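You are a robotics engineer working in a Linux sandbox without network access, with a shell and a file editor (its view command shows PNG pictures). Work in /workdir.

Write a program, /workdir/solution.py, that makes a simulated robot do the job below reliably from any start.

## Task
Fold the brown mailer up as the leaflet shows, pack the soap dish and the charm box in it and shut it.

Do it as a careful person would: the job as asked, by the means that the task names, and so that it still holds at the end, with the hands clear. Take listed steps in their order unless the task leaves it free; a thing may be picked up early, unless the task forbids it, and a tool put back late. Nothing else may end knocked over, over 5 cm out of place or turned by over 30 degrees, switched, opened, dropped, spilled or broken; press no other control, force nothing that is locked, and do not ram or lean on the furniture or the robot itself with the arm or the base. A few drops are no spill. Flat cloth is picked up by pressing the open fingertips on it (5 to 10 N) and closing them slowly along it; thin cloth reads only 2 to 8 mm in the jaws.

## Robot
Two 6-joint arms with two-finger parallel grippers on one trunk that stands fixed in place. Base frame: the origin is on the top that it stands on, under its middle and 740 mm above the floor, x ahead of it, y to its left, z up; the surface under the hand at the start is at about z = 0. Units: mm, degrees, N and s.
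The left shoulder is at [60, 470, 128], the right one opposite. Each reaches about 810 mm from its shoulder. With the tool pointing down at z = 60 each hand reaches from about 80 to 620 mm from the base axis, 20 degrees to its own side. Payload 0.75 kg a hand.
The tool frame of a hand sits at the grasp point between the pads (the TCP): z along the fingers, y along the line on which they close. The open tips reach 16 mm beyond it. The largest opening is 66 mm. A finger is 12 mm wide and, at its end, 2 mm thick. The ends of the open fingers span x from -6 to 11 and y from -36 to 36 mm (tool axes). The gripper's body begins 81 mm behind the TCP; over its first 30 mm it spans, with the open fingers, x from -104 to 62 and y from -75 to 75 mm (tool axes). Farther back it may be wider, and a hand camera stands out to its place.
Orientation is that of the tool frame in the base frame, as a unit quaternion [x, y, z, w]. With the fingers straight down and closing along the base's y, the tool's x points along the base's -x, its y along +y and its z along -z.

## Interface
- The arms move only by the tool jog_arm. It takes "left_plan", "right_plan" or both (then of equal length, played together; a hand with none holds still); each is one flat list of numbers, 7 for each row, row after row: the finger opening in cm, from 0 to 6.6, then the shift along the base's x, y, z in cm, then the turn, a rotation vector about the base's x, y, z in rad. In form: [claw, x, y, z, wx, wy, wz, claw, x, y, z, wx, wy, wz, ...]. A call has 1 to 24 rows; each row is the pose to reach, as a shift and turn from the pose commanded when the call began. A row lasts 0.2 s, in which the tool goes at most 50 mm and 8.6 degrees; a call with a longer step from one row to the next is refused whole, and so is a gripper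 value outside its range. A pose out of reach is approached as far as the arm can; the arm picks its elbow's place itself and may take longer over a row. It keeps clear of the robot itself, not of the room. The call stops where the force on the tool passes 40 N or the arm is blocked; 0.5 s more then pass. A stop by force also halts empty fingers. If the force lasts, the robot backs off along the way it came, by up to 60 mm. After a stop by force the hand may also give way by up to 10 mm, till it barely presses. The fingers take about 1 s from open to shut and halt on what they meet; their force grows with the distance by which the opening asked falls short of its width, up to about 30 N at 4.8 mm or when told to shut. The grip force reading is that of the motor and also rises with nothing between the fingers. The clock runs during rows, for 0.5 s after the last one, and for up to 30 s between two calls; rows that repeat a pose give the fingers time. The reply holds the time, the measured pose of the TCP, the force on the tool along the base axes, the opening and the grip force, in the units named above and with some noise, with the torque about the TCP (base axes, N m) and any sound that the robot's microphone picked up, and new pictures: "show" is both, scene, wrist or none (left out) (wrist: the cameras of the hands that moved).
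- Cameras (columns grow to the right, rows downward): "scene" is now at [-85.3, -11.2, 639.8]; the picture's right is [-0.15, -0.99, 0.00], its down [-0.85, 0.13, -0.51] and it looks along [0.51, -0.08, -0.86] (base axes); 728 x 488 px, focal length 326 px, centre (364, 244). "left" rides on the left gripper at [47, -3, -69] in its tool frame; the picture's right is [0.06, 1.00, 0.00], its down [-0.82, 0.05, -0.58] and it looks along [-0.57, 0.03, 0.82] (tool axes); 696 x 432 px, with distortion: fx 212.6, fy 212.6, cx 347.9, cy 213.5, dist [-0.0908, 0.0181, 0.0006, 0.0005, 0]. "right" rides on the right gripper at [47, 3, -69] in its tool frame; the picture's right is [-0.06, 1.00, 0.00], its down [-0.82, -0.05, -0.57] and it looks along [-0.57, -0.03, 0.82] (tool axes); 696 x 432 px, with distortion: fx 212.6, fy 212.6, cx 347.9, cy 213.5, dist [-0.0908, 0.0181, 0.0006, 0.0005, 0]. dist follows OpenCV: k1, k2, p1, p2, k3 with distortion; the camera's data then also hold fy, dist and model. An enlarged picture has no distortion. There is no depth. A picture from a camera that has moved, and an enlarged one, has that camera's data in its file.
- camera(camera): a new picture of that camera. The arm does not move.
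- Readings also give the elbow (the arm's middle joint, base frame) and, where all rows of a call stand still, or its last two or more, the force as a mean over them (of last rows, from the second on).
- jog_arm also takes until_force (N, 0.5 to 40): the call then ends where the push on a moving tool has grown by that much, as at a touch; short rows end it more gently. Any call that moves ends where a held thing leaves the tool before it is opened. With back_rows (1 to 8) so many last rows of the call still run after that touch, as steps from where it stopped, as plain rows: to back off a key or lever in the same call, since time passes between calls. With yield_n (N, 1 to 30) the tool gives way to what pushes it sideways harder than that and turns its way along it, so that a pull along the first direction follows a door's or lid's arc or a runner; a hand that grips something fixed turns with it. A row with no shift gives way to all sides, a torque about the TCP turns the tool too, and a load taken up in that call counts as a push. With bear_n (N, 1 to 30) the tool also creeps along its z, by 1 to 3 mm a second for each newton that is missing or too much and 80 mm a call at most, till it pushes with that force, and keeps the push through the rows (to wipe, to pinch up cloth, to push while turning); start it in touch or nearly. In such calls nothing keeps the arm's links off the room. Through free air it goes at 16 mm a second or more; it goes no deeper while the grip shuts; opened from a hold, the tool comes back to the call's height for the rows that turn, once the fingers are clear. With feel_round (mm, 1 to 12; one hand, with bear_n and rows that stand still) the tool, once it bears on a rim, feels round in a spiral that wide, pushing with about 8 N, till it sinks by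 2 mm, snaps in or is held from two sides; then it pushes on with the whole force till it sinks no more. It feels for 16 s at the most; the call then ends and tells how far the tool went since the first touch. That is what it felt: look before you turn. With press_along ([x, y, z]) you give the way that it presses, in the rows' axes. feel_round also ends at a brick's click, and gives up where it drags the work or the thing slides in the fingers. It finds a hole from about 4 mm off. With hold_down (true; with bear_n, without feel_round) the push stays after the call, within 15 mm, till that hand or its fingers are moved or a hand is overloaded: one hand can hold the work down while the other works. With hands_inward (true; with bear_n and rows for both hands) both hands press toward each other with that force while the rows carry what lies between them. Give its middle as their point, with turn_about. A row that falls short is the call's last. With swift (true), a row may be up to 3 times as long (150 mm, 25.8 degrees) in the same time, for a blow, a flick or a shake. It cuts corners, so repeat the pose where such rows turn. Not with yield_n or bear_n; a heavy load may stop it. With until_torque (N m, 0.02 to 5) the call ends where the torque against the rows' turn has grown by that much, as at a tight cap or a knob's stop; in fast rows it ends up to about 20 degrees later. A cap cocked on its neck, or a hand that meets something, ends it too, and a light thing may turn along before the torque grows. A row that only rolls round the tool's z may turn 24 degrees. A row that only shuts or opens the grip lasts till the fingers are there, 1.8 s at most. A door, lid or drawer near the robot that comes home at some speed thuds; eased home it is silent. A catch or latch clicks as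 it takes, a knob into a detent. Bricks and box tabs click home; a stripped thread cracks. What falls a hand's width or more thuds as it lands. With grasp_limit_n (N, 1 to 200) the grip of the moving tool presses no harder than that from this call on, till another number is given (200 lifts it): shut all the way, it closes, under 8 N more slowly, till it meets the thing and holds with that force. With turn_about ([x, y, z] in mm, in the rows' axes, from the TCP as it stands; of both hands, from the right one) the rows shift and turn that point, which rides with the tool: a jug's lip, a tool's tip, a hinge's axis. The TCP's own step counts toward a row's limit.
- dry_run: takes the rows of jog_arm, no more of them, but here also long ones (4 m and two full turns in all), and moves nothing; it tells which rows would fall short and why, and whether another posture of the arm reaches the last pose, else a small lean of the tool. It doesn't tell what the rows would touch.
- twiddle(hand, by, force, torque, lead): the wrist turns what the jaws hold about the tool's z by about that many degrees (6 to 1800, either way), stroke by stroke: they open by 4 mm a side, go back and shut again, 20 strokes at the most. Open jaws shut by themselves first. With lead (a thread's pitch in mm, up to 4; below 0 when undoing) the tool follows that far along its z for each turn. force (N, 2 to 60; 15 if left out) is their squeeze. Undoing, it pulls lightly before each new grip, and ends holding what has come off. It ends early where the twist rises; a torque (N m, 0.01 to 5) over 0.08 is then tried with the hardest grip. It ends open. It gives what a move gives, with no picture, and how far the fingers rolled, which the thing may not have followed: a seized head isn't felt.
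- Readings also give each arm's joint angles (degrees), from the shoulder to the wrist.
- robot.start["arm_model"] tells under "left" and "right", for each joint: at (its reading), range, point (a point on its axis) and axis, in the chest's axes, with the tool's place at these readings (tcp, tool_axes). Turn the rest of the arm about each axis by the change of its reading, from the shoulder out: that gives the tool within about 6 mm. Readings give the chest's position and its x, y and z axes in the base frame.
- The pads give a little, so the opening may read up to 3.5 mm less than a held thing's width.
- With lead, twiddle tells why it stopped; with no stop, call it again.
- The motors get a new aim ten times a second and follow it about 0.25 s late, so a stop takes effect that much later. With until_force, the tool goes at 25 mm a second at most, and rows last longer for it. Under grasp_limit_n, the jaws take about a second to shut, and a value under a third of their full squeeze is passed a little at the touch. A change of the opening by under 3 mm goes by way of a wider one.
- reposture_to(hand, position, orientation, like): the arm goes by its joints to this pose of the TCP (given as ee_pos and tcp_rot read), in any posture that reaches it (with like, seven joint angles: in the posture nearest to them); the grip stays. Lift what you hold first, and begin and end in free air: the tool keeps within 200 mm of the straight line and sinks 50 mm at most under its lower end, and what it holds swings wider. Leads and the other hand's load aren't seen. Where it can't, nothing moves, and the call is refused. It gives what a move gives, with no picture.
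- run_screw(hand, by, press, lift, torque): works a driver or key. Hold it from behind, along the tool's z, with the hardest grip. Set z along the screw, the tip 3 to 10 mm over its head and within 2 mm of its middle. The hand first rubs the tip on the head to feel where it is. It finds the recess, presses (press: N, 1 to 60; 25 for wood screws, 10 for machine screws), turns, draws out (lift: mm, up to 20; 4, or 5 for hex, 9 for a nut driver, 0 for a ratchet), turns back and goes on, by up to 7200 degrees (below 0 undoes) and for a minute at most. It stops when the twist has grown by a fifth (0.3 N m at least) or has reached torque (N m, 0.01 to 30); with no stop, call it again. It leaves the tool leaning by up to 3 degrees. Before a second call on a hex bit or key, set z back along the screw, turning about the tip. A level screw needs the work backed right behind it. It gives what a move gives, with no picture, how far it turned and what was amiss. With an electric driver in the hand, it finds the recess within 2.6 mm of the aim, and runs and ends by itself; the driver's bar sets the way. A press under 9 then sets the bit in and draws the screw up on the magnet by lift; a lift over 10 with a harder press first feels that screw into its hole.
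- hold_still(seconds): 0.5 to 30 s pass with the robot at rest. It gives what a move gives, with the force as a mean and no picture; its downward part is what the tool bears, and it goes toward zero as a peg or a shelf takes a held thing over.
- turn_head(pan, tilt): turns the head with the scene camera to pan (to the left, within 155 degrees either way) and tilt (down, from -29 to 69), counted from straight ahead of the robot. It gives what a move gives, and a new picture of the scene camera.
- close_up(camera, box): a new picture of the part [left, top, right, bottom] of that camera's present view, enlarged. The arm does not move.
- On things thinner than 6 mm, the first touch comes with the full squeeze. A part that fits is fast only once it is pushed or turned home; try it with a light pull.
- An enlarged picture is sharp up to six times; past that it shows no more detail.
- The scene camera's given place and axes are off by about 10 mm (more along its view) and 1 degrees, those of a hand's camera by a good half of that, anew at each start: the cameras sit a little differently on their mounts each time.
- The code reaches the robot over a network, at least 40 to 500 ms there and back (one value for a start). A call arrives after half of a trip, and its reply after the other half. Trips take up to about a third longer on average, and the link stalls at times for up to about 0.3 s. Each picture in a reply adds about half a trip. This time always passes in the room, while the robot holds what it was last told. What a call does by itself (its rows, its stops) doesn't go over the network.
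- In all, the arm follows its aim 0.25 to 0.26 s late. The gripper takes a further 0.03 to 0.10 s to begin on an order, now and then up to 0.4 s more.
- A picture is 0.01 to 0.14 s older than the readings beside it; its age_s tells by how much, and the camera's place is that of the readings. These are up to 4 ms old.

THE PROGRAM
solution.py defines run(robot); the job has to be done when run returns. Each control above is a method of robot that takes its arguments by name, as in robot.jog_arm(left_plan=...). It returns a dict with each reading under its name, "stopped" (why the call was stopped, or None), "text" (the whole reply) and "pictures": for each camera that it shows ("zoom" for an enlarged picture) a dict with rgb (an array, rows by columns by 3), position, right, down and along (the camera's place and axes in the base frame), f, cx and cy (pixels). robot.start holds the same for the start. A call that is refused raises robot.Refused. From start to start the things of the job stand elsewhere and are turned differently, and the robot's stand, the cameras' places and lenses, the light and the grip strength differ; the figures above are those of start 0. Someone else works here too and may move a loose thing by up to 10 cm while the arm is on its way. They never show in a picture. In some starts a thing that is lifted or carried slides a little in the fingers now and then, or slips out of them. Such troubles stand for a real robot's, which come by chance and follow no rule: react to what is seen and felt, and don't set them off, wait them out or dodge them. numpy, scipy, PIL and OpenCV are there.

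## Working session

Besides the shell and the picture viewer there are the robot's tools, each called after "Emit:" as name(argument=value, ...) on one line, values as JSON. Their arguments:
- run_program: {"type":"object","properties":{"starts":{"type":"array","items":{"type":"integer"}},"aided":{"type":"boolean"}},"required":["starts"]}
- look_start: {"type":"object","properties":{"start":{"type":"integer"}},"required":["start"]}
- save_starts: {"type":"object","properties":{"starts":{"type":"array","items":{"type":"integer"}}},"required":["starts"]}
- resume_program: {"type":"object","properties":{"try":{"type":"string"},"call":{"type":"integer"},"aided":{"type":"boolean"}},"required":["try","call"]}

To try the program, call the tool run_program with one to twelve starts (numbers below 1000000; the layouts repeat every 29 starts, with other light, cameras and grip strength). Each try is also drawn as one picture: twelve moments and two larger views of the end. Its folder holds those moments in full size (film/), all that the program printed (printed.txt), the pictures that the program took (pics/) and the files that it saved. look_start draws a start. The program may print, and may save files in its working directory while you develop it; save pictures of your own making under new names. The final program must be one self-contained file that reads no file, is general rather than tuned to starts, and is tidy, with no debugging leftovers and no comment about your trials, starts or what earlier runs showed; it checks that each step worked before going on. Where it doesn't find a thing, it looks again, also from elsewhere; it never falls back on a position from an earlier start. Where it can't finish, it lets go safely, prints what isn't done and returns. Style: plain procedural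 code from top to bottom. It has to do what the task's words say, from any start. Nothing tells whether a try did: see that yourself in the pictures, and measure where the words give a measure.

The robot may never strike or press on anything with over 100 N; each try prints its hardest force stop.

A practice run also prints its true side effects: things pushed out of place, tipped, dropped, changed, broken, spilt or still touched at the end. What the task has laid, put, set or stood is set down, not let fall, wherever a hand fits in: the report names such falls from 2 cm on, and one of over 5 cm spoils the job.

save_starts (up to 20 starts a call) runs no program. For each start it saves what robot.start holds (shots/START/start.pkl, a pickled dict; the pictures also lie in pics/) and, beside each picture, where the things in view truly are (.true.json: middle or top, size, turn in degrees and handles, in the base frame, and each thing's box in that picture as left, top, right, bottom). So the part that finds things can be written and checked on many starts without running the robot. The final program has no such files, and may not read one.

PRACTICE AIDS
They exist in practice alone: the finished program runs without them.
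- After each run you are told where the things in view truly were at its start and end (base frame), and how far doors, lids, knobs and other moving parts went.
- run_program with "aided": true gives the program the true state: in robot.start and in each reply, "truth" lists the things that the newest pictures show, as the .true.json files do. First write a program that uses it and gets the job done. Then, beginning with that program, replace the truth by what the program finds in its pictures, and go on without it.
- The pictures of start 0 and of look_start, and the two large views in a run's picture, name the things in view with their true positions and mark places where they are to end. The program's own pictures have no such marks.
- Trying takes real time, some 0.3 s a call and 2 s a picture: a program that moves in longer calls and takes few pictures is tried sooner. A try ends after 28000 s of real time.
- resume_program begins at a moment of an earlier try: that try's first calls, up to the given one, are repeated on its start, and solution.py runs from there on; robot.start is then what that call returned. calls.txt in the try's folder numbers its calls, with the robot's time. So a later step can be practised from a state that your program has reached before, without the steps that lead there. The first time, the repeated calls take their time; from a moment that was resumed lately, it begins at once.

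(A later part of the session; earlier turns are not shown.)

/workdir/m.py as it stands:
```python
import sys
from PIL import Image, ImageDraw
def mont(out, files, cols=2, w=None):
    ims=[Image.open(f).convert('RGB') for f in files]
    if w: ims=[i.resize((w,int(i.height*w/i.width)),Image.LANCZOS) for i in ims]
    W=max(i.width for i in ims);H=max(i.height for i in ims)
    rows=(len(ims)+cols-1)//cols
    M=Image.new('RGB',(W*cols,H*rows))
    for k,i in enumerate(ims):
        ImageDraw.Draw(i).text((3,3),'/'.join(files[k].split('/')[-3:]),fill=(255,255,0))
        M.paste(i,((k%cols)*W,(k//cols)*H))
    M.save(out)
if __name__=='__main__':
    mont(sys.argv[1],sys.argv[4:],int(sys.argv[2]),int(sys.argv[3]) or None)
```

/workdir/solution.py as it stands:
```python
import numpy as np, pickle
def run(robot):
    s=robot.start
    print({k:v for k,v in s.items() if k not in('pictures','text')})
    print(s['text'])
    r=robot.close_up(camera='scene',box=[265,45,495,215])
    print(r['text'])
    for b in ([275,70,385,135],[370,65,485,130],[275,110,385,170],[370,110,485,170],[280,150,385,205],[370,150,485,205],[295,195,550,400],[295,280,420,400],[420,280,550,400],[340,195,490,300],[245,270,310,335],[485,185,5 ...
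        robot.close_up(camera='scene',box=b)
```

```bash
cd /workdir; cat runs/001_start0/printed.txt | head -c 3000; echo; python3 - <<'E'
import json,pickle,glob,numpy as np
for s in range(29):
    T={}
    for f in glob.glob(f'shots/{s}/pics/*.true.json'):
        for t in json.load(open(f))['things']: T[t['name']]=t
    st=pickle.load(open(f'shots/{s}/start.pkl','rb'))
    g=lambda n:(tuple(int(x) for x in T[n]['centre'][:2]),int(T[n]['yaw'])) if n in T else None
    print(s,g('brown mailer'),T['brown mailer']['size'],'soap',g('soap dish'),'charm',g('charm box'),'leaf',g('leaflet'),st['chest position'],st['head pan, tilt'],st['arm_model']['left']['point'][1],st['arm_model']['right']['point'][1])
print(st.keys())
E
python3 m.py v/c.png 4 500 shots/{13,14,15,16,17,18,19,20,21,22,23,24,25,26,27,28}/pics/000_scene.png
```

```text
{'stopped': None, 'time': 0.0, 'left_ee_pos': [394.6, 471.4, 202.2], 'left_tcp_rot': [0.0, 1.0, 0.0, -0.01], 'left_wrist_force': [0.6, -0.2, 0.1], 'left_wrist_torque': [0.02, -0.05, -0.01], 'left_width': 66.0, 'left_finger_force': 0.1, 'left_joint angles': [-0.2, -3.7, 0.0, 99.3, 0.0, 85.5, -0.3], 'left_elbow': [101.4, 470.8, 431.7], 'right_ee_pos': [317.3, -350.6, 301.8], 'right_tcp_rot': [-0.002, 1.0, -0.004, -0.008], 'right_wrist_force': [-0.7, -0.5, 0.9], 'right_wrist_torque': [0.01, -0.02, 0.03], 'right_width': 65.7, 'right_finger_force': 0.0, 'right_joint angles': [24.9, -12.1, 0.0, 89.1, 0.0, 104.2, 24.7], 'right_elbow': [54.1, -471.2, 430.9], 'chest position': [0.1, -0.1, 128.1], 'chest axes': [[1.0, 0.0004, 0.0], [-0.0004, 1.0, 0.0], [0.0, 0.0, 1.0]], 'head pan, tilt': [-8.5, 59.0], 'truth': [{'name': 'brown mailer', 'centre': [99.0, -143.0, 2.0], 'size': [176.0, 113.0, 3.0], 'yaw': -97.0, 'tilt': 0, 'foot_top_z': [0.0, 3.0]}, {'name':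 'soap dish', 'centre': [310.0, -415.0, 9.0], 'size': [90.0, 56.0, 17.0], 'yaw': 176.0, 'tilt': 0, 'foot_top_z': [0.0, 17.0]}, {'name': 'brown mailer inside', 'top': [103.0, -143.0, 3.0], 'size': [132.0, 86.0], 'yaw': -97.0}, {'name': 'charm box', 'centre': [183.0, 131.0, 9.0], 'size': [85.0, 50.0, 17.0], 'yaw': -167.0, 'tilt': 0, 'foot_top_z': [0.0, 17.0]}, {'name': 'marbled canister', 'centre': [555.0, 495.0, 55.0], 'size': [80.0, 80.0, 110.0], 'yaw': -89.0, 'tilt': 0, 'foot_top_z': [0.0, 110.0]}, {'name': 'marbled canister', 'centre': [565.0, 380.0, 55.0], 'size': [80.0, 80.0, 110.0], 'yaw': -98.0, 'tilt': 0, 'foot_top_z': [0.0, 110.0]}, {'name': 'folded teal t-shirt', 'centre': [355.0, 656.0, 30.0], 'size': [180.0, 199.0, 20.0], 'yaw': -89.0, 'tilt': 0, 'foot_top_z': [20.0, 41.0]}, {'name': 'folded teal t-shirt', 'centre': [361.0, 662.0, 10.0], 'size': [180.0, 199.0, 20.0], 'yaw': -91.0, 'tilt': 0, 'foot_top_z': [-2.0, 22.0]}, {'name': 'brown mailer right lid wing', 'centre': [257.0, -261.0, 2.0], 'handles': [[266.0, -283.0, 2.0]], 'moves': 'turns', 'axis': [-0.99, 0.12, 0.0], 'pivot': [257.0, -239.0, 2.0], 'now': 0.0, 'shut_open': [90.0, 0.0]}, {'name': 'pen pot', 'centre': [560.0, 250.0, 49.0], 'size': [80.0, 80.0, 98.0], 'yaw': -90.0, 'tilt': 0, 'foot_top_z': [0.0, 98.0]}, {'name': 'brown mailer right back ear', 'centre': [170.0, -262.0, 2.0], 'handles': [[164.0, -281.0, 2.0]], 'moves': 'turns', 'axis': [-0.99, 0.12, 0.0], 'pivot': [175.0, -237.0, 2.0], 'now': 0.0, 'shut_open': [90.0, 0.0]}, {'name': 'brown mailer tuck flap', 'centre': [348.0, -173.0, 2.0], 'handles': [[366.0, -175.0, 2.0]], 'moves': 'turns', 'axis': [-0.12, -0.99, 0.0], 'pivot': [322.0, -169.0, 2.0], 'now': -0.0, 'shut_open': [90.0, 0.0]}, {'name': 'brown mailer lid', 'centre': [268.0, -163.0, 2.0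], 'moves': 'turns', 'axis': [-0.12, -0.99, 0.0], 'pivot': [214.0, -156.0, 2.0], 'now': -0.0, 'shut_open': [90.0, 0.0]}, {'name': 'leaflet', 'centre': [504.0, -131.0, 133.0], 'size': [420.0, 193.0, 265.0], 'yaw': -94.0, 'tilt': 0, 'foot_top
0 ((99, -143), -97) [176.0, 113.0, 3.0] soap ((310, -415), 176) charm ((183, 131), -167) leaf ((504, -131), -94) [0.1, -0.1, 128.1] [-8.5, 59.0] [60.0, 470.0, 0.0] [60.0, -470.0, 0.0]
1 ((202, 26), 93) [176.0, 113.0, 3.0] soap ((235, 400), 36) charm ((27, -192), -15) leaf None [0.2, -0.1, 128.0] [25.2, 66.5] [60.0, 470.0, 0.0] [60.0, -470.0, 0.0]
2 ((176, -4), 75) [176.0, 113.0, 3.0] soap ((63, 269), -146) charm ((185, -298), 166) leaf None [0.2, 0.0, 128.0] [1.3, 68.8] [60.0, 470.0, 0.0] [60.0, -470.0, 0.0]
3 ((214, -6), 54) [176.0, 113.0, 3.0] soap ((199, 308), 30) charm ((139, -269), -176) leaf None [0.0, -0.1, 128.1] [6.0, 67.0] [60.0, 470.0, 0.0] [60.0, -470.0, 0.0]
4 ((204, -6), 113) [176.0, 113.0, 3.0] soap ((174, 316), -58) charm ((228, -292), -89) leaf None [-0.1, 0.1, 127.9] [11.9, 57.4] [60.0, 470.0, 0.0] [60.0, -470.0, 0.0]
5 ((179, -11), 112) [176.0, 113.0, 3.0] soap ((266, 284), -108) charm ((251, -348), 73) leaf None [-0.0, 0.0, 127.9] [2.9, 63.7] [60.0, 470.0, 0.0] [60.0, -470.0, 0.0]
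6 ((167, 60), -51) [176.0, 113.0, 3.0] soap ((65, -316), 140) charm ((143, 325), 36) leaf ((510, 13), -93) [-0.1, 0.1, 127.9] [-7.9, 62.1] [60.0, 470.0, 0.0] [60.0, -470.0, 0.0]
7 ((118, -41), 92) [176.0, 113.0, 3.0] soap ((221, 286), -80) charm ((30, -337), -8) leaf None [-0.0, 0.1, 127.9] [-19.9, 68.8] [60.0, 470.0, 0.0] [60.0, -470.0, 0.0]
8 ((158, 50), 62) [176.0, 113.0, 3.0] soap ((190, 361), -166) charm ((258, -290), 71) leaf None [0.1, 0.0, 128.0] [3.8, 68.8] [60.0, 470.0, 0.0] [60.0, -470.0, 0.0]
9 ((181, -19), 80) [176.0, 113.0, 3.0] soap ((117, 319), -145) charm ((290, -229), 122) leaf None [-0.0, 0.1, 128.0] [2.9, 61.6] [60.0, 470.0, 0.0] [60.0, -470.0, 0.0]
10 ((189, -24), 78) [176.0, 113.0, 3.0] soap ((64, 221), -65) charm ((141, -287), -162) leaf None [0.1, -0.0, 128.0] [-9.0, 67.5] [60.0, 470.0, 0.0] [60.0, -470.0, 0.0]
11 ((165, -61), 62) [176.0, 113.0, 3.0] soap ((177, 260), 11) charm ((150, -346), -155) leaf None [-0.3, -0.1, 128.0] [2.1, 65.0] [60.0, 470.0, 0.0] [60.0, -470.0, 0.0]
12 ((191, -39), 57) [176.0, 113.0, 3.0] soap ((35, 268), 16) charm ((276, -264), 170) leaf None [-0.1, -0.1, 128.1] [2.0, 68.8] [60.0, 470.0, 0.0] [60.0, -470.0, 0.0]
13 ((211, 19), 114) [176.0, 113.0, 3.0] soap ((210, 336), 176) charm ((79, -281), 168) leaf None [0.0, -0.1, 128.0] [2.3, 63.6] [60.0, 470.0, 0.0] [60.0, -470.0, 0.0]
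14 ((188, -48), 53) [176.0, 113.0, 3.0] soap ((235, 227), -167) charm ((149, -296), -20) leaf None [0.2, -0.1, 128.0] [-5.9, 62.4] [60.0, 470.0, 0.0] [60.0, -470.0, 0.0]
15 ((171, 98), 108) [176.0, 113.0, 3.0] soap ((226, 423), -32) charm ((127, -322), 50) leaf None [-0.1, 0.1, 127.9] [10.8, 56.1] [60.0, 470.0, 0.0] [60.0, -470.0, 0.0]
16 ((215, -18), 88) [176.0, 113.0, 3.0] soap ((146, 312), -58) charm ((223, -353), 34) leaf None [-0.0, 0.0, 127.9] [-7.6, 64.0] [60.0, 470.0, 0.0] [60.0, -470.0, 0.0]
17 ((195, 46), 111) [176.0, 113.0, 3.0] soap ((270, 399), -55) charm ((205, -271), -166) leaf None [-0.2, -0.0, 128.1] [1.9, 63.9] [60.0, 470.0, 0.0] [60.0, -470.0, 0.0]
18 ((202, 54), 74) [176.0, 113.0, 3.0] soap ((138, 315), -55) charm ((88, -287), 49) leaf None [0.0, 0.1, 128.1] [-2.1, 65.9] [60.0, 470.0, 0.0] [60.0, -470.0, 0.0]
19 ((227, -28), 72) [176.0, 113.0, 3.0] soap ((124, 200), -4) charm ((77, -281), -82) leaf None [-0.1, 0.1, 127.9] [8.9, 68.8] [60.0, 470.0, 0.0] [60.0, -470.0, 0.0]
20 ((222, 25), 105) [176.0, 113.0, 3.0] soap ((24, 261), -27) charm ((76, -277), -158) leaf None [-0.0, 0.0, 128.0] [-1.3, 69.1] [60.0, 470.0, 0.0] [60.0, -470.0, 0.0]
21 ((184, -60), 93) [176.0, 113.0, 3.0] soap ((159, 315), -133) charm ((254, -395), 120) leaf None [0.1, 0.1, 128.2] [0.0, 67.7] [60.0, 470.0, 0.0] [60.0, -470.0, 0.0]
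22 ((238, -16), 79) [176.0, 113.0, 3.0] soap ((270, 337), 162) charm ((94, -293), 88) leaf None [0.1, -0.0, 128.0] [-2.4, 64.6] [60.0, 470.0, 0.0] [60.0, -470.0, 0.0]
23 ((154, -5), 57) [176.0, 113.0, 3.0] soap ((92, 311), -127) charm ((278, -180), 166) leaf None [0.1, 0.0, 128.0] [10.1, 67.0] [60.0, 470.0, 0.0] [60.0, -470.0, 0.0]
24 ((176, -54), 60) [176.0, 113.0, 3.0] soap ((216, 256), -120) charm ((260, -348), 125) leaf None [-0.0, 0.1, 127.8] [-13.4, 57.8] [60.0, 470.0, 0.0] [60.0, -470.0, 0.0]
25 ((168, 59), 103) [176.0, 113.0, 3.0] soap ((276, 314), -45) charm ((253, -292), 150) leaf None [0.1, 0.1, 128.1] [5.7, 64.1] [60.0, 470.0, 0.0] [60.0, -470.0, 0.0]
26 ((196, 3), 111) [176.0, 113.0, 3.0] soap ((124, 313), 103) charm ((134, -302), 129) leaf None [0.1, -0.1, 127.9] [-3.3, 60.8] [60.0, 470.0, 0.0] [60.0, -470.0, 0.0]
27 ((210, -53), 116) [176.0, 113.0, 3.0] soap ((90, 328), -17) charm ((195, -324), -4) leaf None [-0.0, 0.0, 127.9] [10.5, 64.0] [60.0, 470.0, 0.0] [60.0, -470.0, 0.0]
28 ((178, -16), 91) [176.0, 113.0, 3.0] soap ((198, 345), 22) charm ((119, -292), -164) leaf None [0.0, 0.1, 127.9] [-10.8, 56.6] [60.0, 470.0, 0.0] [60.0, -470.0, 0.0]
dict_keys(['stopped', 'text', 'time', 'left_ee_pos', 'left_tcp_rot', 'left_wrist_force', 'left_wrist_torque', 'left_width', 'left_finger_force', 'left_joint angles', 'left_elbow', 'right_ee_pos', 'right_tcp_rot', 'right_wrist_force', 'right_wrist_torque', 'right_width', 'right_finger_force', 'right_joint angles', 'right_elbow', 'chest position', 'chest axes', 'head pan, tilt', 'pictures', 'arm_model'])
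```

View /workdir/v/c.png

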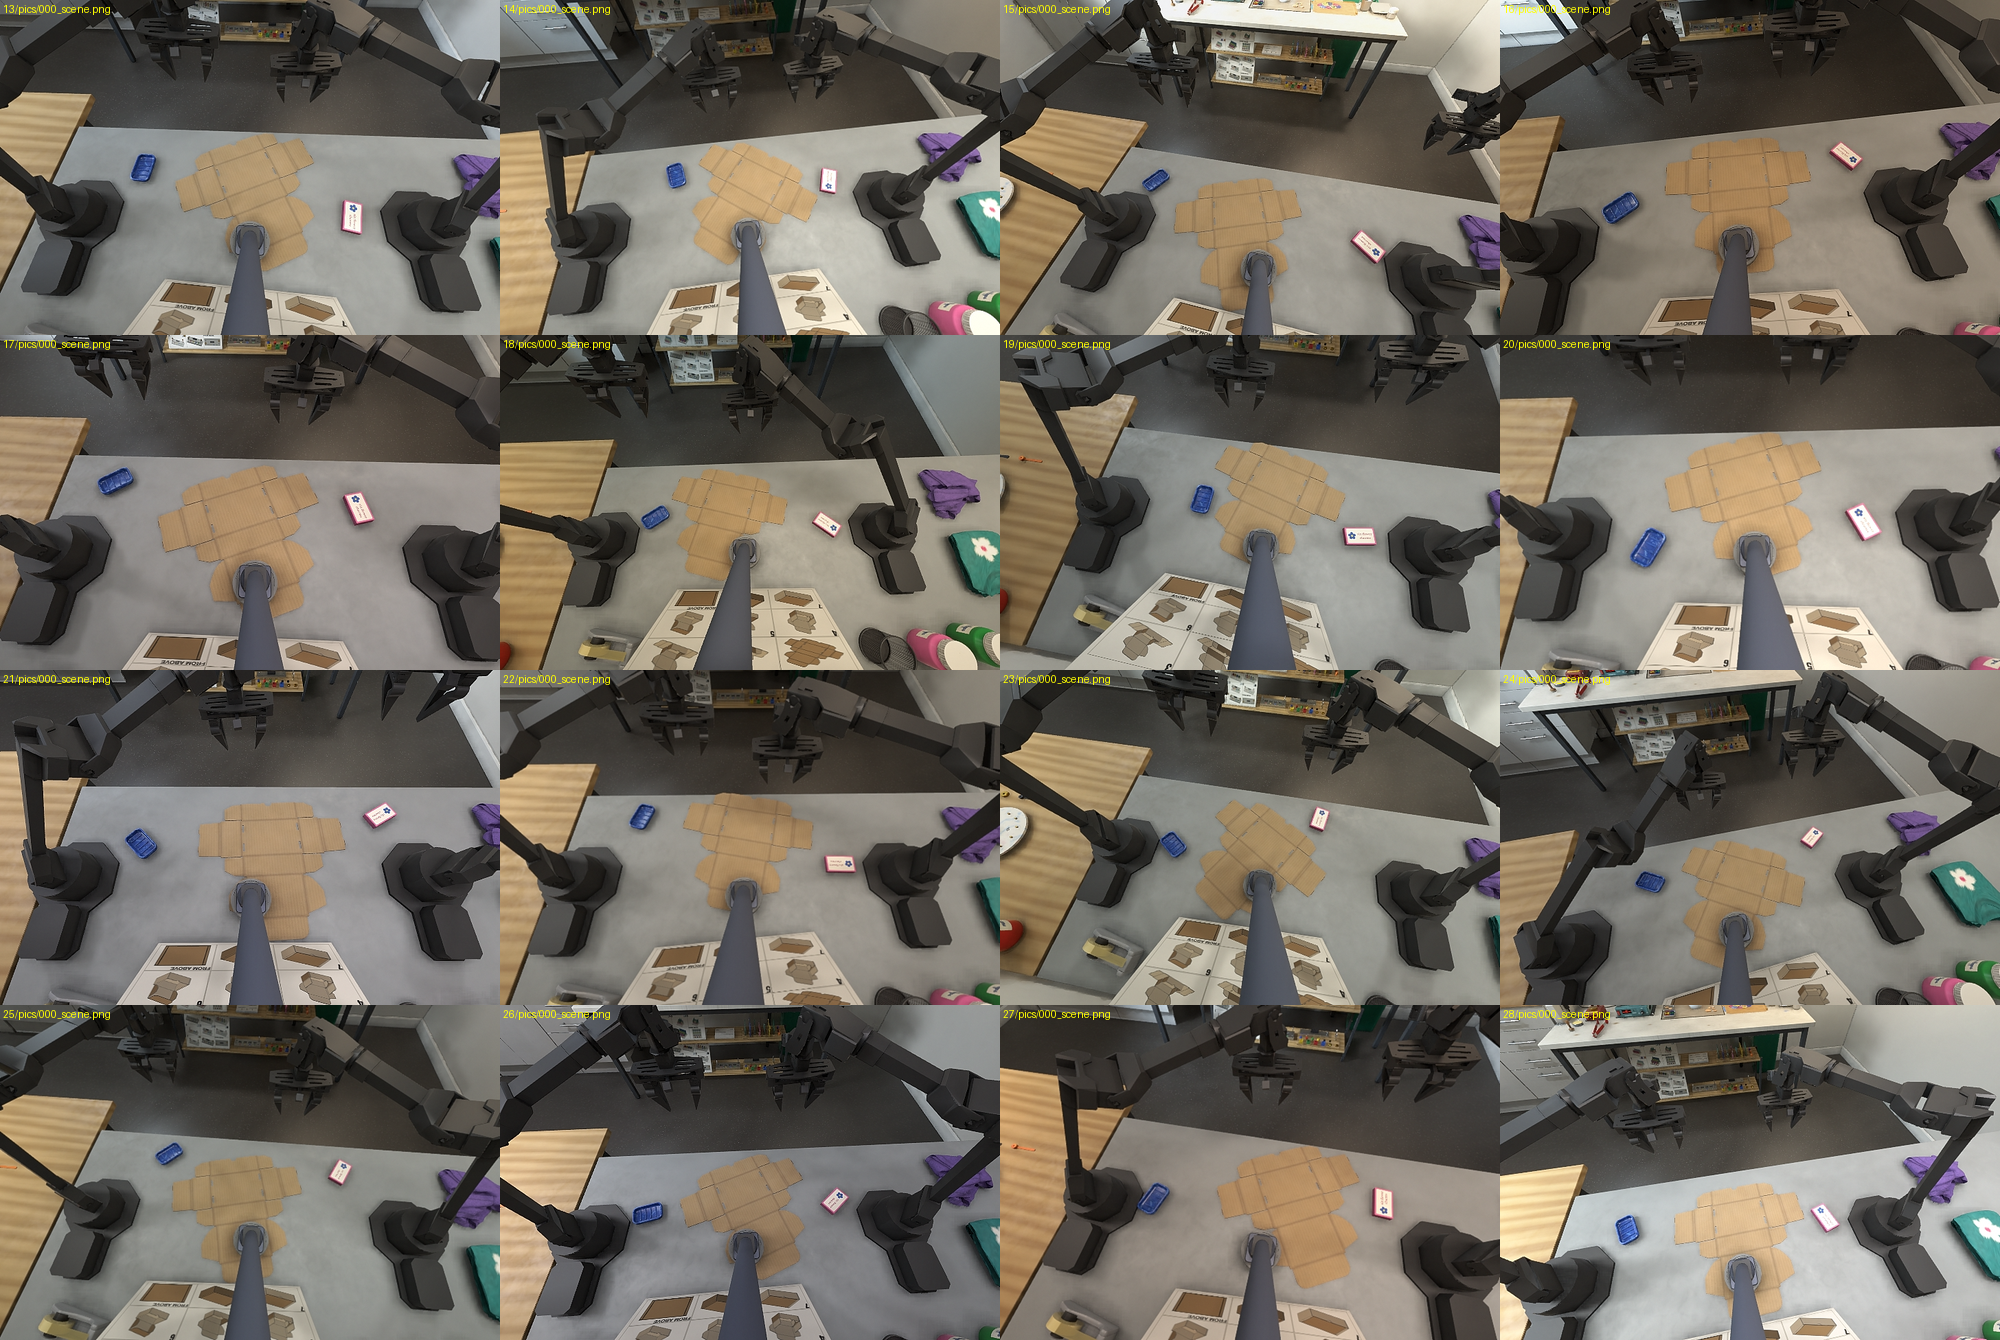

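```bash
cd /workdir; python3 - <<'E'
import json,pickle,glob,numpy as np,collections
C=collections.defaultdict(list)
for s in range(29):
    T={}
    for f in glob.glob(f'shots/{s}/pics/*.true.json'):
        for t in json.load(open(f))['things']: T[t['name']]=t
    m=T['brown mailer'];a=np.radians(m['yaw']);R=np.array([[np.cos(a),-np.sin(a),0],[np.sin(a),np.cos(a),0],[0,0,1]]);c=np.array(m['centre'])*[1,1,0]
    for n,t in T.items():
        if 'pivot' in t: C[n].append(np.r_[R.T@(t['pivot']-c),R.T@(t['centre']-c),R.T@t['axis'],R.T@(t['handles'][0]-c) if 'handles' in t else [0,0,0]])
        elif 'top' in t: C[n].append(R.T@(t['top']-c))
        else: C[n].append(np.array(t['size']))
np.set_printoptions(precision=1,suppress=True,linewidth=200)
for n,v in C.items(): print(n,len(v),np.mean(v,0))
for s in range(0,29,3):
    st=pickle.load(open(f'shots/{s}/start.pkl','rb'))
    print(s,{k:(v['position'],v['f'],v['rgb'].shape) for k,v in st['pictures'].items() if k=='scene'},st['left_ee_pos'],st['right_ee_pos'],st['pictures']['left']['f'],st['pictures']['left'].get('dist'))
print({k:v for k,v in st['pictures']['left'].items() if k!='rgb'})
print({k:v for k,v in st['pictures']['scene'].items() if k!='rgb'})
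E
cat runs/001_start0/pics/008_zoom.json
```

```text
{"position": [-85.3, -11.2, 639.8], "right": [-0.1484, -0.9889, 0.0], "down": [-0.848, 0.1272, -0.5144], "along": [0.5087, -0.0763, -0.8575], "f": 774.8, "cx": 224.7, "cy": 116.6, "age_s": 0.05}Traceback (most recent call last):
  File "<stdin>", line 11, in <module>
KeyError: 'size'
```

```bash
cd /workdir; python3 - <<'E'
import json,pickle,glob,numpy as np,collections
C=collections.defaultdict(list)
for s in range(29):
    T={}
    for f in glob.glob(f'shots/{s}/pics/*.true.json'):
        for t in json.load(open(f))['things']: T[t['name']]=t
    m=T['brown mailer'];a=np.radians(m['yaw']);R=np.array([[np.cos(a),-np.sin(a),0],[np.sin(a),np.cos(a),0],[0,0,1]]);c=np.array(m['centre'])*[1,1,0]
    for n,t in T.items():
        if 'pivot' in t: C[n].append(np.r_[R.T@(t['pivot']-c),R.T@(t['centre']-c),R.T@t['axis'],R.T@(t['handles'][0]-c) if 'handles' in t else [0,0,0]])
        elif 'top' in t: C[n].append(R.T@(t['top']-c))
        elif 'size' in t: C[n].append(np.array(t['size']))
        else: print(s,t)
np.set_printoptions(precision=1,suppress=True,linewidth=200)
for n,v in C.items(): print(n,len(v),np.mean(v,0))
for s in range(0,29,3):
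    st=pickle.load(open(f'shots/{s}/start.pkl','rb'))
    print(s,{k:(v['position'],v['f'],v['rgb'].shape) for k,v in st['pictures'].items() if k=='scene'},st['left_ee_pos'],st['right_ee_pos'],st['pictures']['left']['f'],st['pictures']['left'].get('dist'))
print({k:v for k,v in st['pictures']['left'].items() if k!='rgb'})
print({k:v for k,v in st['pictures']['scene'].items() if k!='rgb'})
E
```

```text
15 {'name': 'purple t-shirt', 'centre': [201.0, -716.0, 22.0], 'corners': [[271.0, -810.0, 3.0], [279.0, -636.0, 12.0], [108.0, -637.0, 4.0], [147.0, -795.0, 16.0]], 'top_z': 64.0, 'own_corners': [[227.0, -731.0, 2.0], [184.0, -683.0, 36.0], [187.0, -635.0, 33.0], [237.0, -816.0, 6.0]], 'lies_open': 0.25, 'neck': [98.0, -653.0, 4.0]}
brown mailer 29 [176. 113.   3.]
soap dish 29 [90. 56. 17.]
brown mailer inside 29 [0.1 4.  3. ]
charm box 29 [85. 50. 17.]
marbled canister 1 [ 80.  80. 110.]
folded teal t-shirt 1 [180. 199.  20.]
brown mailer right lid wing 10 [ 76.2 169.1   2.   97.8 171.8   2.    0.   -1.    0.  118.3 183.7   2. ]
pen pot 1 [80. 80. 98.]
brown mailer right back ear 23 [ 84.6  87.    2.  109.6  84.9   2.    0.   -1.    0.  129.1  81.2   2. ]
brown mailer tuck flap 2 [ -0.4 224.6   2.    0.1 250.6   2.    1.    0.    0.   -0.3 268.8   2. ]
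brown mailer lid 5 [ -0.5 115.6   2.   -0.7 170.2   2.    1.    0.    0.    0.    0.    0. ]
leaflet 2 [420. 193. 265.]
tape dispenser 1 [150.  58.  72.]
brown mailer back wall 29 [-0.1 56.5  2.  -0.1 86.1  2.   1.   0.   0.   0.   0.   0. ]
brown mailer front wall 27 [  0.1 -56.5   2.    0.1 -85.6   2.   -1.   -0.    0.    0.    0.    0. ]
brown mailer left front ear 27 [ -84.7  -86.8    2.  -109.7  -84.9    2.    -0.     1.     0.  -129.2  -81.     2. ]
brown mailer left outer wall 26 [ -88.4   -0.1    2.  -118.    -0.3    2.    -0.     1.     0.     0.     0.     0. ]
brown mailer right front ear 28 [ 85.  -86.5   2.  110.  -84.5   2.    0.   -1.    0.  129.5 -80.5   2. ]
brown mailer left wall top 25 [-147.4   -0.2    2.  -150.9   -0.2    2.    -0.     1.     0.     0.     0.     0. ]
brown mailer left inner wall 24 [-154.1   -0.1    2.  -183.1   -0.3    2.    -0.     1.     0.  -204.4   -0.2    2. ]
brown mailer right outer wall 28 [ 88.3   0.1   2.  118.    0.3   2.    0.   -1.    0.    0.    0.    0. ]
brown mailer left back ear 20 [ -84.9   86.7    2.  -109.9   84.7    2.     0.     1.     0.  -129.4   80.6    2. ]
brown mailer right wall top 28 [147.3   0.3   2.  150.8   0.2   2.    0.   -1.    0.    0.    0.    0. ]
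brown mailer right inner wall 27 [154.2   0.3   2.  183.2   0.4   2.    0.   -1.    0.  204.4   0.4   2. ]
brown mailer left lid wing 7 [ -76.7  169.     2.   -98.3  171.4    2.     0.     1.     0.  -118.4  183.2    2. ]
0 {'scene': (array([-85.3, -11.2, 639.8]), 325.5, (488, 728, 3))} [394.6, 471.4, 202.2] [317.3, -350.6, 301.8] 212.6 [-0.1  0.   0.   0.   0. ]
3 {'scene': (array([-96.3,   6.7, 630. ]), 322.8, (488, 728, 3))} [329.0, 127.5, 228.6] [322.5, -142.7, 234.5] 212.6 [-0.1  0.   0.   0.   0. ]
6 {'scene': (array([-89.2,  -9.8, 635.1]), 353.6, (488, 728, 3))} [348.9, 229.2, 204.2] [348.3, -45.1, 202.1] 212.6 [-0.1  0.   0.   0.   0. ]
9 {'scene': (array([-88.1,   3.8, 636.5]), 307.2, (488, 728, 3))} [313.9, 164.2, 267.1] [331.6, -117.8, 244.5] 212.6 [-0.1  0.   0.   0.   0. ]
12 {'scene': (array([-98.7,   2.1, 628.1]), 352.0, (488, 728, 3))} [341.7, 84.3, 202.8] [389.5, -221.5, 203.7] 212.6 [-0.1  0.   0.   0.   0. ]
15 {'scene': (array([-82.1,  14.9, 643.8]), 286.3, (488, 728, 3))} [311.8, 279.8, 321.7] [394.5, -470.2, 202.0] 212.6 [-0.1  0.   0.   0.   0. ]
18 {'scene': (array([-94.4,  -2.4, 631.2]), 272.5, (488, 728, 3))} [318.6, 272.2, 301.0] [350.7, -24.8, 201.5] 212.6 [-0.1  0.   0.   0.   0. ]
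21 {'scene': (array([-96.9,   0.1, 629.3]), 321.3, (488, 728, 3))} [352.2, 27.0, 201.9] [304.1, -287.6, 318.8] 212.6 [-0.1  0.   0.   0.   0. ]
24 {'scene': (array([-84.9, -17.9, 641.4]), 285.1, (488, 728, 3))} [351.7, 21.7, 199.7] [324.2, -265.2, 285.0] 212.6 [-0.1  0.   0.   0.   0. ]
27 {'scene': (array([-92.6,  12.5, 633.5]), 328.1, (488, 728, 3))} [347.7, 55.8, 201.9] [340.0, -243.3, 270.7] 212.6 [-0.1  0.   0.   0.   0. ]
{'position': array([301.3,  52.3, 271.4]), 'right': array([-0.1,  1. ,  0. ]), 'down': array([0.8, 0. , 0.6]), 'along': array([ 0.6,  0. , -0.8]), 'f': 212.6, 'cx': 347.9, 'cy': 213.5, 'fy': 212.6, 'dist': array([-0.1,  0. ,  0. ,  0. ,  0. ]), 'model': 'radial', 'age_s': 0.105}
{'position': array([-92.6,  12.5, 633.5]), 'right': array([ 0.2, -1. ,  0. ]), 'down': array([-0.9, -0.2, -0.4]), 'along': array([ 0.4,  0.1, -0.9]), 'f': 328.1, 'cx': 364.0, 'cy': 244.0, 'age_s': 0.08}
```

```bash
cd /workdir; cat > rect0.py <<'E'
import json,numpy as np,cv2
from scipy.spatial.transform import Rotation as Ro
def load(f):
    c=json.load(open(f+'.json'));c['rgb']=cv2.imread(f+'.png');return c
def proj(c,P):
    d=P-np.array(c['position']);z=d@np.array(c['along'])
    return np.stack([c['cx']+c['f']*(d@np.array(c['right']))/z,c['cy']+c['f']*(d@np.array(c['down']))/z],-1)
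def back(c,px,z=3):
    px=np.array(px,float);d=np.array(c['along'])+((px[:,0]-c['cx'])/c['f'])[:,None]*np.array(c['right'])+((px[:,1]-c['cy'])/c['f'])[:,None]*np.array(c['down'])
    p=np.array(c['position']);return p+d*((z-p[2])/d[:,2])[:,None]
a=np.radians(-97);R=np.array([[np.cos(a),-np.sin(a),0],[np.sin(a),np.cos(a),0],[0,0,1]]);c0=np.array([99,-143,0])
S=3
xs=np.arange(-230,230,1/S);ys=np.arange(290,-130,-1/S)
X,Y=np.meshgrid(xs,ys);P=np.stack([X,Y,0*X+3],-1)@R.T+c0
out=np.zeros(X.shape+(3,),np.uint8)
for n in ['008','010','011','012']:
    c=load(f'runs/001_start0/pics/{n}_zoom');uv=proj(c,P).astype(np.float32)
    im=cv2.remap(c['rgb'],uv[...,0],uv[...,1],cv2.INTER_CUBIC)
    m=(uv[...,0]>2)&(uv[...,0]<725)&(uv[...,1]>2)&(uv[...,1]<485)
    out[m]=im[m]
cv2.imwrite('v/rect0.png',out)
E
python3 rect0.py
```

```text
(no output)
```

View /workdir/v/rect0.png

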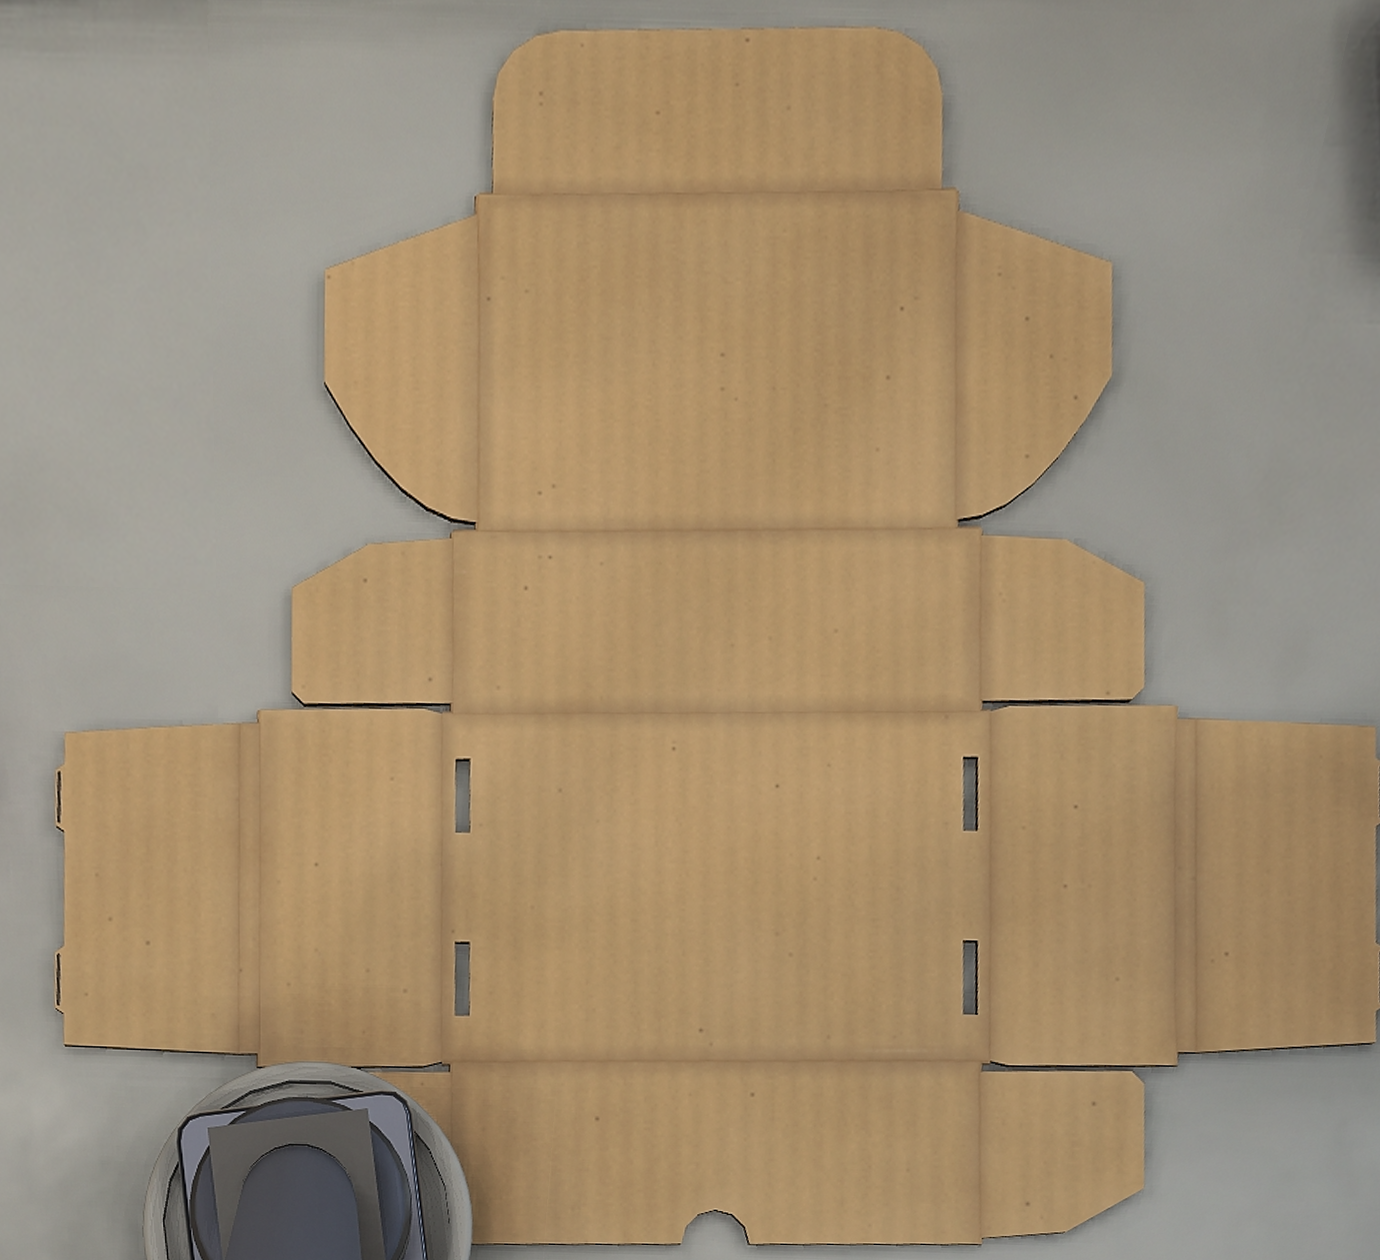

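```bash
cd /workdir; cat > lib0.py <<'E'
import numpy as np, cv2, pickle
from scipy.spatial.transform import Rotation as Rot
np.set_printoptions(precision=1,suppress=True,linewidth=200)
S={}
def unit(v):
    v=np.asarray(v,float);return v/np.linalg.norm(v)
def tool(z,y):
    z=unit(z);y=unit(np.asarray(y,float)-z*np.dot(y,z));return np.column_stack([np.cross(y,z),y,z])
def read(h):
    r=S['last'];return np.array(r[h+'_ee_pos'],float),Rot.from_quat(r[h+'_tcp_rot']).as_matrix()
def begin(robot):
    S['robot']=robot;S['last']=robot.start;S['log']=[]
    for h in('left','right'):
        p,R=read(h);S[h]=dict(p=p,R=R,g=robot.start[h+'_width'])
def note(r,tag=''):
    S['last']=r
    return r
def rows_for(h,ways,step,turn):
    c=S[h];p,R,g=c['p'],c['R'],c['g'];out=[]
    for w in ways:
        p1=p if w[0] is None else np.asarray(w[0],float);R1=R if w[1] is None else w[1];g1=g if len(w)<3 or w[2] is None else w[2]
        rv=Rot.from_matrix(R1@R.T).as_rotvec()
        n=max(1,int(np.ceil(max(np.linalg.norm(p1-p)/step,np.degrees(np.linalg.norm(rv))/turn))))
        for k in range(1,n+1):
            out.append((p+(p1-p)*k/n,Rot.from_rotvec(rv*k/n).as_matrix()@R,g1))
        p,R,g=p1,R1,g1
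    return out
def play(plans,show=None,**kw):
    n=max(len(v) for v in plans.values())
    for i in range(0,n,24):
        a={}
        for h,rows in plans.items():
            rows=(rows+[rows[-1]]*n)[:n][i:i+24];c=S[h];flat=[]
            for p,R,g in rows:
                flat+=[float(np.clip(g,0,66))/10,*((p-c['p'])/10),*Rot.from_matrix(R@c['R'].T).as_rotvec()]
            a[h+'_plan']=[float(x) for x in flat];S[h]=dict(p=rows[-1][0],R=rows[-1][1],g=rows[-1][2])
        if show and i+24>=n:a['show']=show
        r=note(S['robot'].jog_arm(**a,**kw))
        if r['stopped']:
            print('STOPPED',r['stopped'])
            for h in plans:
                S[h]['p'],S[h]['R']=read(h)
            break
    return r
def go(h,ways,step=30,turn=7,**kw):
    return play({h:rows_for(h,ways,step,turn)},**kw)
def st(h,tag=''):
    r=S['last'];p,R=read(h)
    print(tag,h,'t',r['time'],'p',p,'err',p-S[h]['p'],'rerr',np.degrees(Rot.from_matrix(R@S[h]['R'].T).as_rotvec()),'F',r[h+'_wrist_force'],'w',r[h+'_width'],'q',r[h+'_joint angles'])
def extra(r):
    print('   |',' | '.join(l for l in r['text'].split('\n') if not l.startswith(('left_','right_','time','chest','head','truth'))))
E
cat > e.py <<'E'
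def run(robot):
    begin(robot)
    st('left');st('right')
    r=robot.dry_run(left_plan=[6.6,0,0,0,0,0,0,6.6,0,0,-10,0,0,0,6.6,80,0,0,0,0,0]);print(r['text'])
    Rl=tool([0,0,-1],[1,0,0])
    r=go('left',[([200,260,200],Rl)],show='both');st('left');print(r['text'])
    Rl=tool([-.35,-.5,-.8],[1,-.5,0])
    r=go('left',[([130,200,80],Rl)],show='wrist');st('left');extra(r)
    Rl=tool([-.3,-.8,-.4],[1,-.3,0])
    r=go('left',[([100,180,60],Rl)],show='both');st('left');extra(r)
    Rl=tool([0,0,-1],[1,0,0])
    r=go('left',[([230,280,100],Rl,0)],show='both');st('left');extra(r)
    r=go('left',[([230,280,45],Rl,0)]);st('left');extra(r)
    for z in list(range(40,0,-3))+list(range(2,45,3)):
        r=go('left',[([230,280,z],Rl,0)]*2);st('left',z)
    r=go('left',[([230,280,0],Rl,0)],step=3,until_force=4);st('left');extra(r)
    r=go('left',[(None,None)]*3);st('left');extra(r)
    r=go('left',[(None,None)]*10,bear_n=6,hold_down=True);st('left');extra(r)
    r=note(robot.hold_still(seconds=2));st('left');extra(r)
E
cat lib0.py e.py > solution.py
```

```text
(no output)
```

Emit:
run_program(starts=[2], aided=true)

```text
start 2: the program ran to its end; ended at 62 s after 39 calls; force stops 3, the hardest at 50 N; side effects: none; picture: runs/004_start2/film.png
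truly, at the start (base frame, mm): brown mailer middle [176.0, -4.0, 2.0], turned 75.0 degrees; soap dish middle [63.0, 269.0, 9.0], turned -146.0 degrees; brown mailer inside top [173.0, -3.0, 3.0], turned 75.0 degrees; charm box middle [185.0, -298.0, 9.0], turned 166.0 degrees; brown mailer right front ear middle [287.0, 80.0, 2.0], turned to -0.0 degrees (shut 90.0, open 0.0); brown mailer right inner wall middle [224.0, 173.0, 2.0], turned to 0.0 degrees (shut 90.0, open 0.0); brown mailer left front ear middle [230.0, -132.0, 2.0], turned to -0.0 degrees (shut 90.0, open 0.0); brown mailer right wall top middle [216.0, 141.0, 2.0], turned to 0.0 degrees (shut 90.0, open 0.0); brown mailer right outer wall middle [207.0, 110.0, 2.0], turned to -0.0 degrees (shut 90.0, open 0.0); brown mailer front wall middle [259.0, -27.0, 2.0], turned to 0.0 degrees (shut 90.0, open 0.0); brown mailer left outer wall middle [146.0, -118.0, 2.0], turned to -0.0 degrees (shut 90.0, open 0.0); brown mailer left wall top middle [137.0, -150.0, 2.0], turned to 0.0 degrees (shut 90.0, open 0.0); brown mailer left inner wall middle [129.0, -181.0, 2.0], turned to 0.0 degrees (shut 90.0, open 0.0); brown mailer right back ear middle [123.0, 124.0, 2.0], turned to 0.0 degrees (shut 90.0, open 0.0); brown mailer back wall middle [93.0, 18.0, 2.0], turned to -0.0 degrees (shut 90.0, open 0.0); brown mailer left back ear middle [66.0, -88.0, 2.0], turned to 0.0 degrees (shut 90.0, open 0.0)
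truly, at the end (base frame, mm): brown mailer middle [176.0, -4.0, 2.0], turned 75.0 degrees; soap dish middle [63.0, 269.0, 9.0], turned -146.0 degrees; brown mailer inside top [173.0, -3.0, 3.0], turned 75.0 degrees; charm box middle [185.0, -298.0, 9.0], turned 166.0 degrees; brown mailer right inner wall middle [224.0, 173.0, 2.0], turned to 0.0 degrees (shut 90.0, open 0.0); brown mailer right wall top middle [216.0, 141.0, 2.0], turned to 0.0 degrees (shut 90.0, open 0.0); brown mailer right outer wall middle [207.0, 110.0, 2.0], turned to -0.0 degrees (shut 90.0, open 0.0); brown mailer right back ear middle [123.0, 124.0, 2.0], turned to 0.0 degrees (shut 90.0, open 0.0); brown mailer right front ear middle [287.0, 80.0, 2.0], turned to -0.0 degrees (shut 90.0, open 0.0); brown mailer right lid wing middle [37.0, 135.0, 2.0], turned to 0.0 degrees (shut 90.0, open 0.0); brown mailer left front ear middle [230.0, -132.0, 2.0], turned to -0.0 degrees (shut 90.0, open 0.0); brown mailer front wall middle [259.0, -27.0, 2.0], turned to 0.0 degrees (shut 90.0, open 0.0); brown mailer back wall middle [93.0, 18.0, 2.0], turned to -0.0 degrees (shut 90.0, open 0.0); brown mailer left outer wall middle [146.0, -118.0, 2.0], turned to -0.0 degrees (shut 90.0, open 0.0); brown mailer left wall top middle [137.0, -150.0, 2.0], turned to 0.0 degrees (shut 90.0, open 0.0); brown mailer left inner wall middle [129.0, -181.0, 2.0], turned to 0.0 degrees (shut 90.0, open 0.0)
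truly, parts that move: brown mailer right front ear turns from 90 (shut) to 0 (open) degrees: -0 at the start, -0 to -0 on the way, -0 at the end; brown mailer right inner wall turns from 90 (shut) to 0 (open) degrees: 0 at the start, 0 to 0 on the way, 0 at the end; brown mailer left front ear turns from 90 (shut) to 0 (open) degrees: -0 at the start, -0 to -0 on the way, -0 at the end; brown mailer right wall top turns from 90 (shut) to 0 (open) degrees: 0 at the start, 0 to 0 on the way, 0 at the end; brown mailer right outer wall turns from 90 (shut) to 0 (open) degrees: -0 at the start, -0 to -0 on the way, -0 at the end; brown mailer front wall turns from 90 (shut) to 0 (open) degrees: 0 at the start, 0 to 0 on the way, 0 at the end; brown mailer left outer wall turns from 90 (shut) to 0 (open) degrees: -0 at the start, -0 to -0 on the way, -0 at the end; brown mailer left wall top turns from 90 (shut) to 0 (open) degrees: 0 at the start, 0 to 0 on the way, 0 at the end
w 0.1 q [48.2, -2.9, 0.0, 138.4, -0.1, 45.1, -41.7]
23 left t 42.5 p [227.7 282.   18.1] err [-2.3  2.  -4.9] rerr [0.7 0.6 0.2] F [0.6, -0.5, -2.1] w 0.1 q [48.2, -3.1, 0.0, 138.2, -0.1, 45.8, -41.7]
26 left t 43.8 p [227.6 282.6  21.2] err [-2.4  2.6 -4.8] rerr [0.6 0.5 0.2] F [-0.4, 0.6, -1.2] w 0.1 q [48.2, -3.6, 0.0, 138.1, -0.1, 46.4, -41.7]
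29 left t 45.0 p [227.9 282.5  23.8] err [-2.1  2.5 -5.2] rerr [0.7 0.6 0.2] F [-0.6, -0.1, -1.6] w 0.1 q [48.2, -4.0, 0.0, 137.8, -0.1, 47.1, -41.7]
32 left t 46.3 p [227.3 283.   26.9] err [-2.7  3.  -5.1] rerr [0.7 0.6 0.2] F [0.3, -0.2, -1.5] w 0.1 q [48.2, -4.6, 0.0, 137.8, -0.1, 47.8, -41.7]
35 left t 47.6 p [227.5 282.8  30.2] err [-2.5  2.8 -4.8] rerr [0.6 0.5 0.2] F [-0.3, 0.1, -1.7] w 0.1 q [48.2, -5.1, 0.0, 137.5, -0.1, 48.5, -41.7]
38 left t 48.9 p [227.7 282.4  33.6] err [-2.3  2.4 -4.4] rerr [0.7 0.6 0.2] F [0.5, 1.0, -2.3] w 0.1 q [48.2, -5.5, 0.0, 137.1, -0.1, 49.3, -41.6]
41 left t 50.2 p [228.1 282.2  36.4] err [-1.9  2.2 -4.6] rerr [0.6 0.5 0.2] F [0.2, 0.2, -0.8] w 0.1 q [48.2, -5.9, 0.0, 136.8, -0.1, 50.0, -41.6]
44 left t 51.5 p [227.9 282.6  39.3] err [-2.1  2.6 -4.7] rerr [0.6 0.5 0.2] F [-0.4, 0.5, -1.7] w 0.1 q [48.2, -6.4, 0.0, 136.7, -0.1, 50.6, -41.6]
STOPPED stopped in row 12 (left hand): the force on the tool changed by as much as was asked; the commanded pose now lies on the row's line, as far along as the tool got
 left t 54.8 p [231.1 278.3  17. ] err [0. 0. 0.] rerr [0. 0. 0.] F [0.1, 0.2, 2.8] w 0.1 q [48.3, -2.8, 0.0, 138.2, -0.1, 44.1, -41.7]
   | left joints allow a turn about the tool's z of: [130.0, -210.0] | stops so far: 3, the hardest at 50 N | stopped in row 12 (left hand): the force on the tool changed by as much as was asked; the commanded pose now lies on the row's line, as far along as the tool got
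 left t 56.3 p [231.1 278.3  17.1] err [0.  0.  0.1] rerr [0. 0. 0.] F [-0.6, 1.2, 1.0] w 0.1 q [48.3, -2.8, 0.0, 138.2, -0.1, 44.1, -41.7]
   | left joints allow a turn about the tool's z of: [130.0, -210.0] | stops so far: 3, the hardest at 50 N
 left t 59.3 p [231.1 278.3  16.9] err [ 0.   0.  -0.1] rerr [0. 0. 0.] F [-3.7, 5.6, 20.4] w 0.1 q [48.3, -2.7, 0.0, 138.2, -0.1, 44.1, -41.7]
   | left joints allow a turn about the tool's z of: [130.0, -210.0] | stops so far: 3, the hardest at 50 N
 left t 62.2 p [231.1 278.3  17. ] err [0. 0. 0.] rerr [0. 0. 0.] F [-1.3, 0.1, 2.4] w 0.1 q [48.3, -2.7, 0.0, 138.2, -0.1, 44.1, -41.7]
   | stops so far: 3, the hardest at 50 N
```

```bash
cd /workdir; ls runs/002*/pics; head -c 5000 runs/002*/printed.txt
```

```text
ls: cannot access 'runs/002*/pics': No such file or directory
head: cannot open 'runs/002*/printed.txt' for reading: No such file or directory
```

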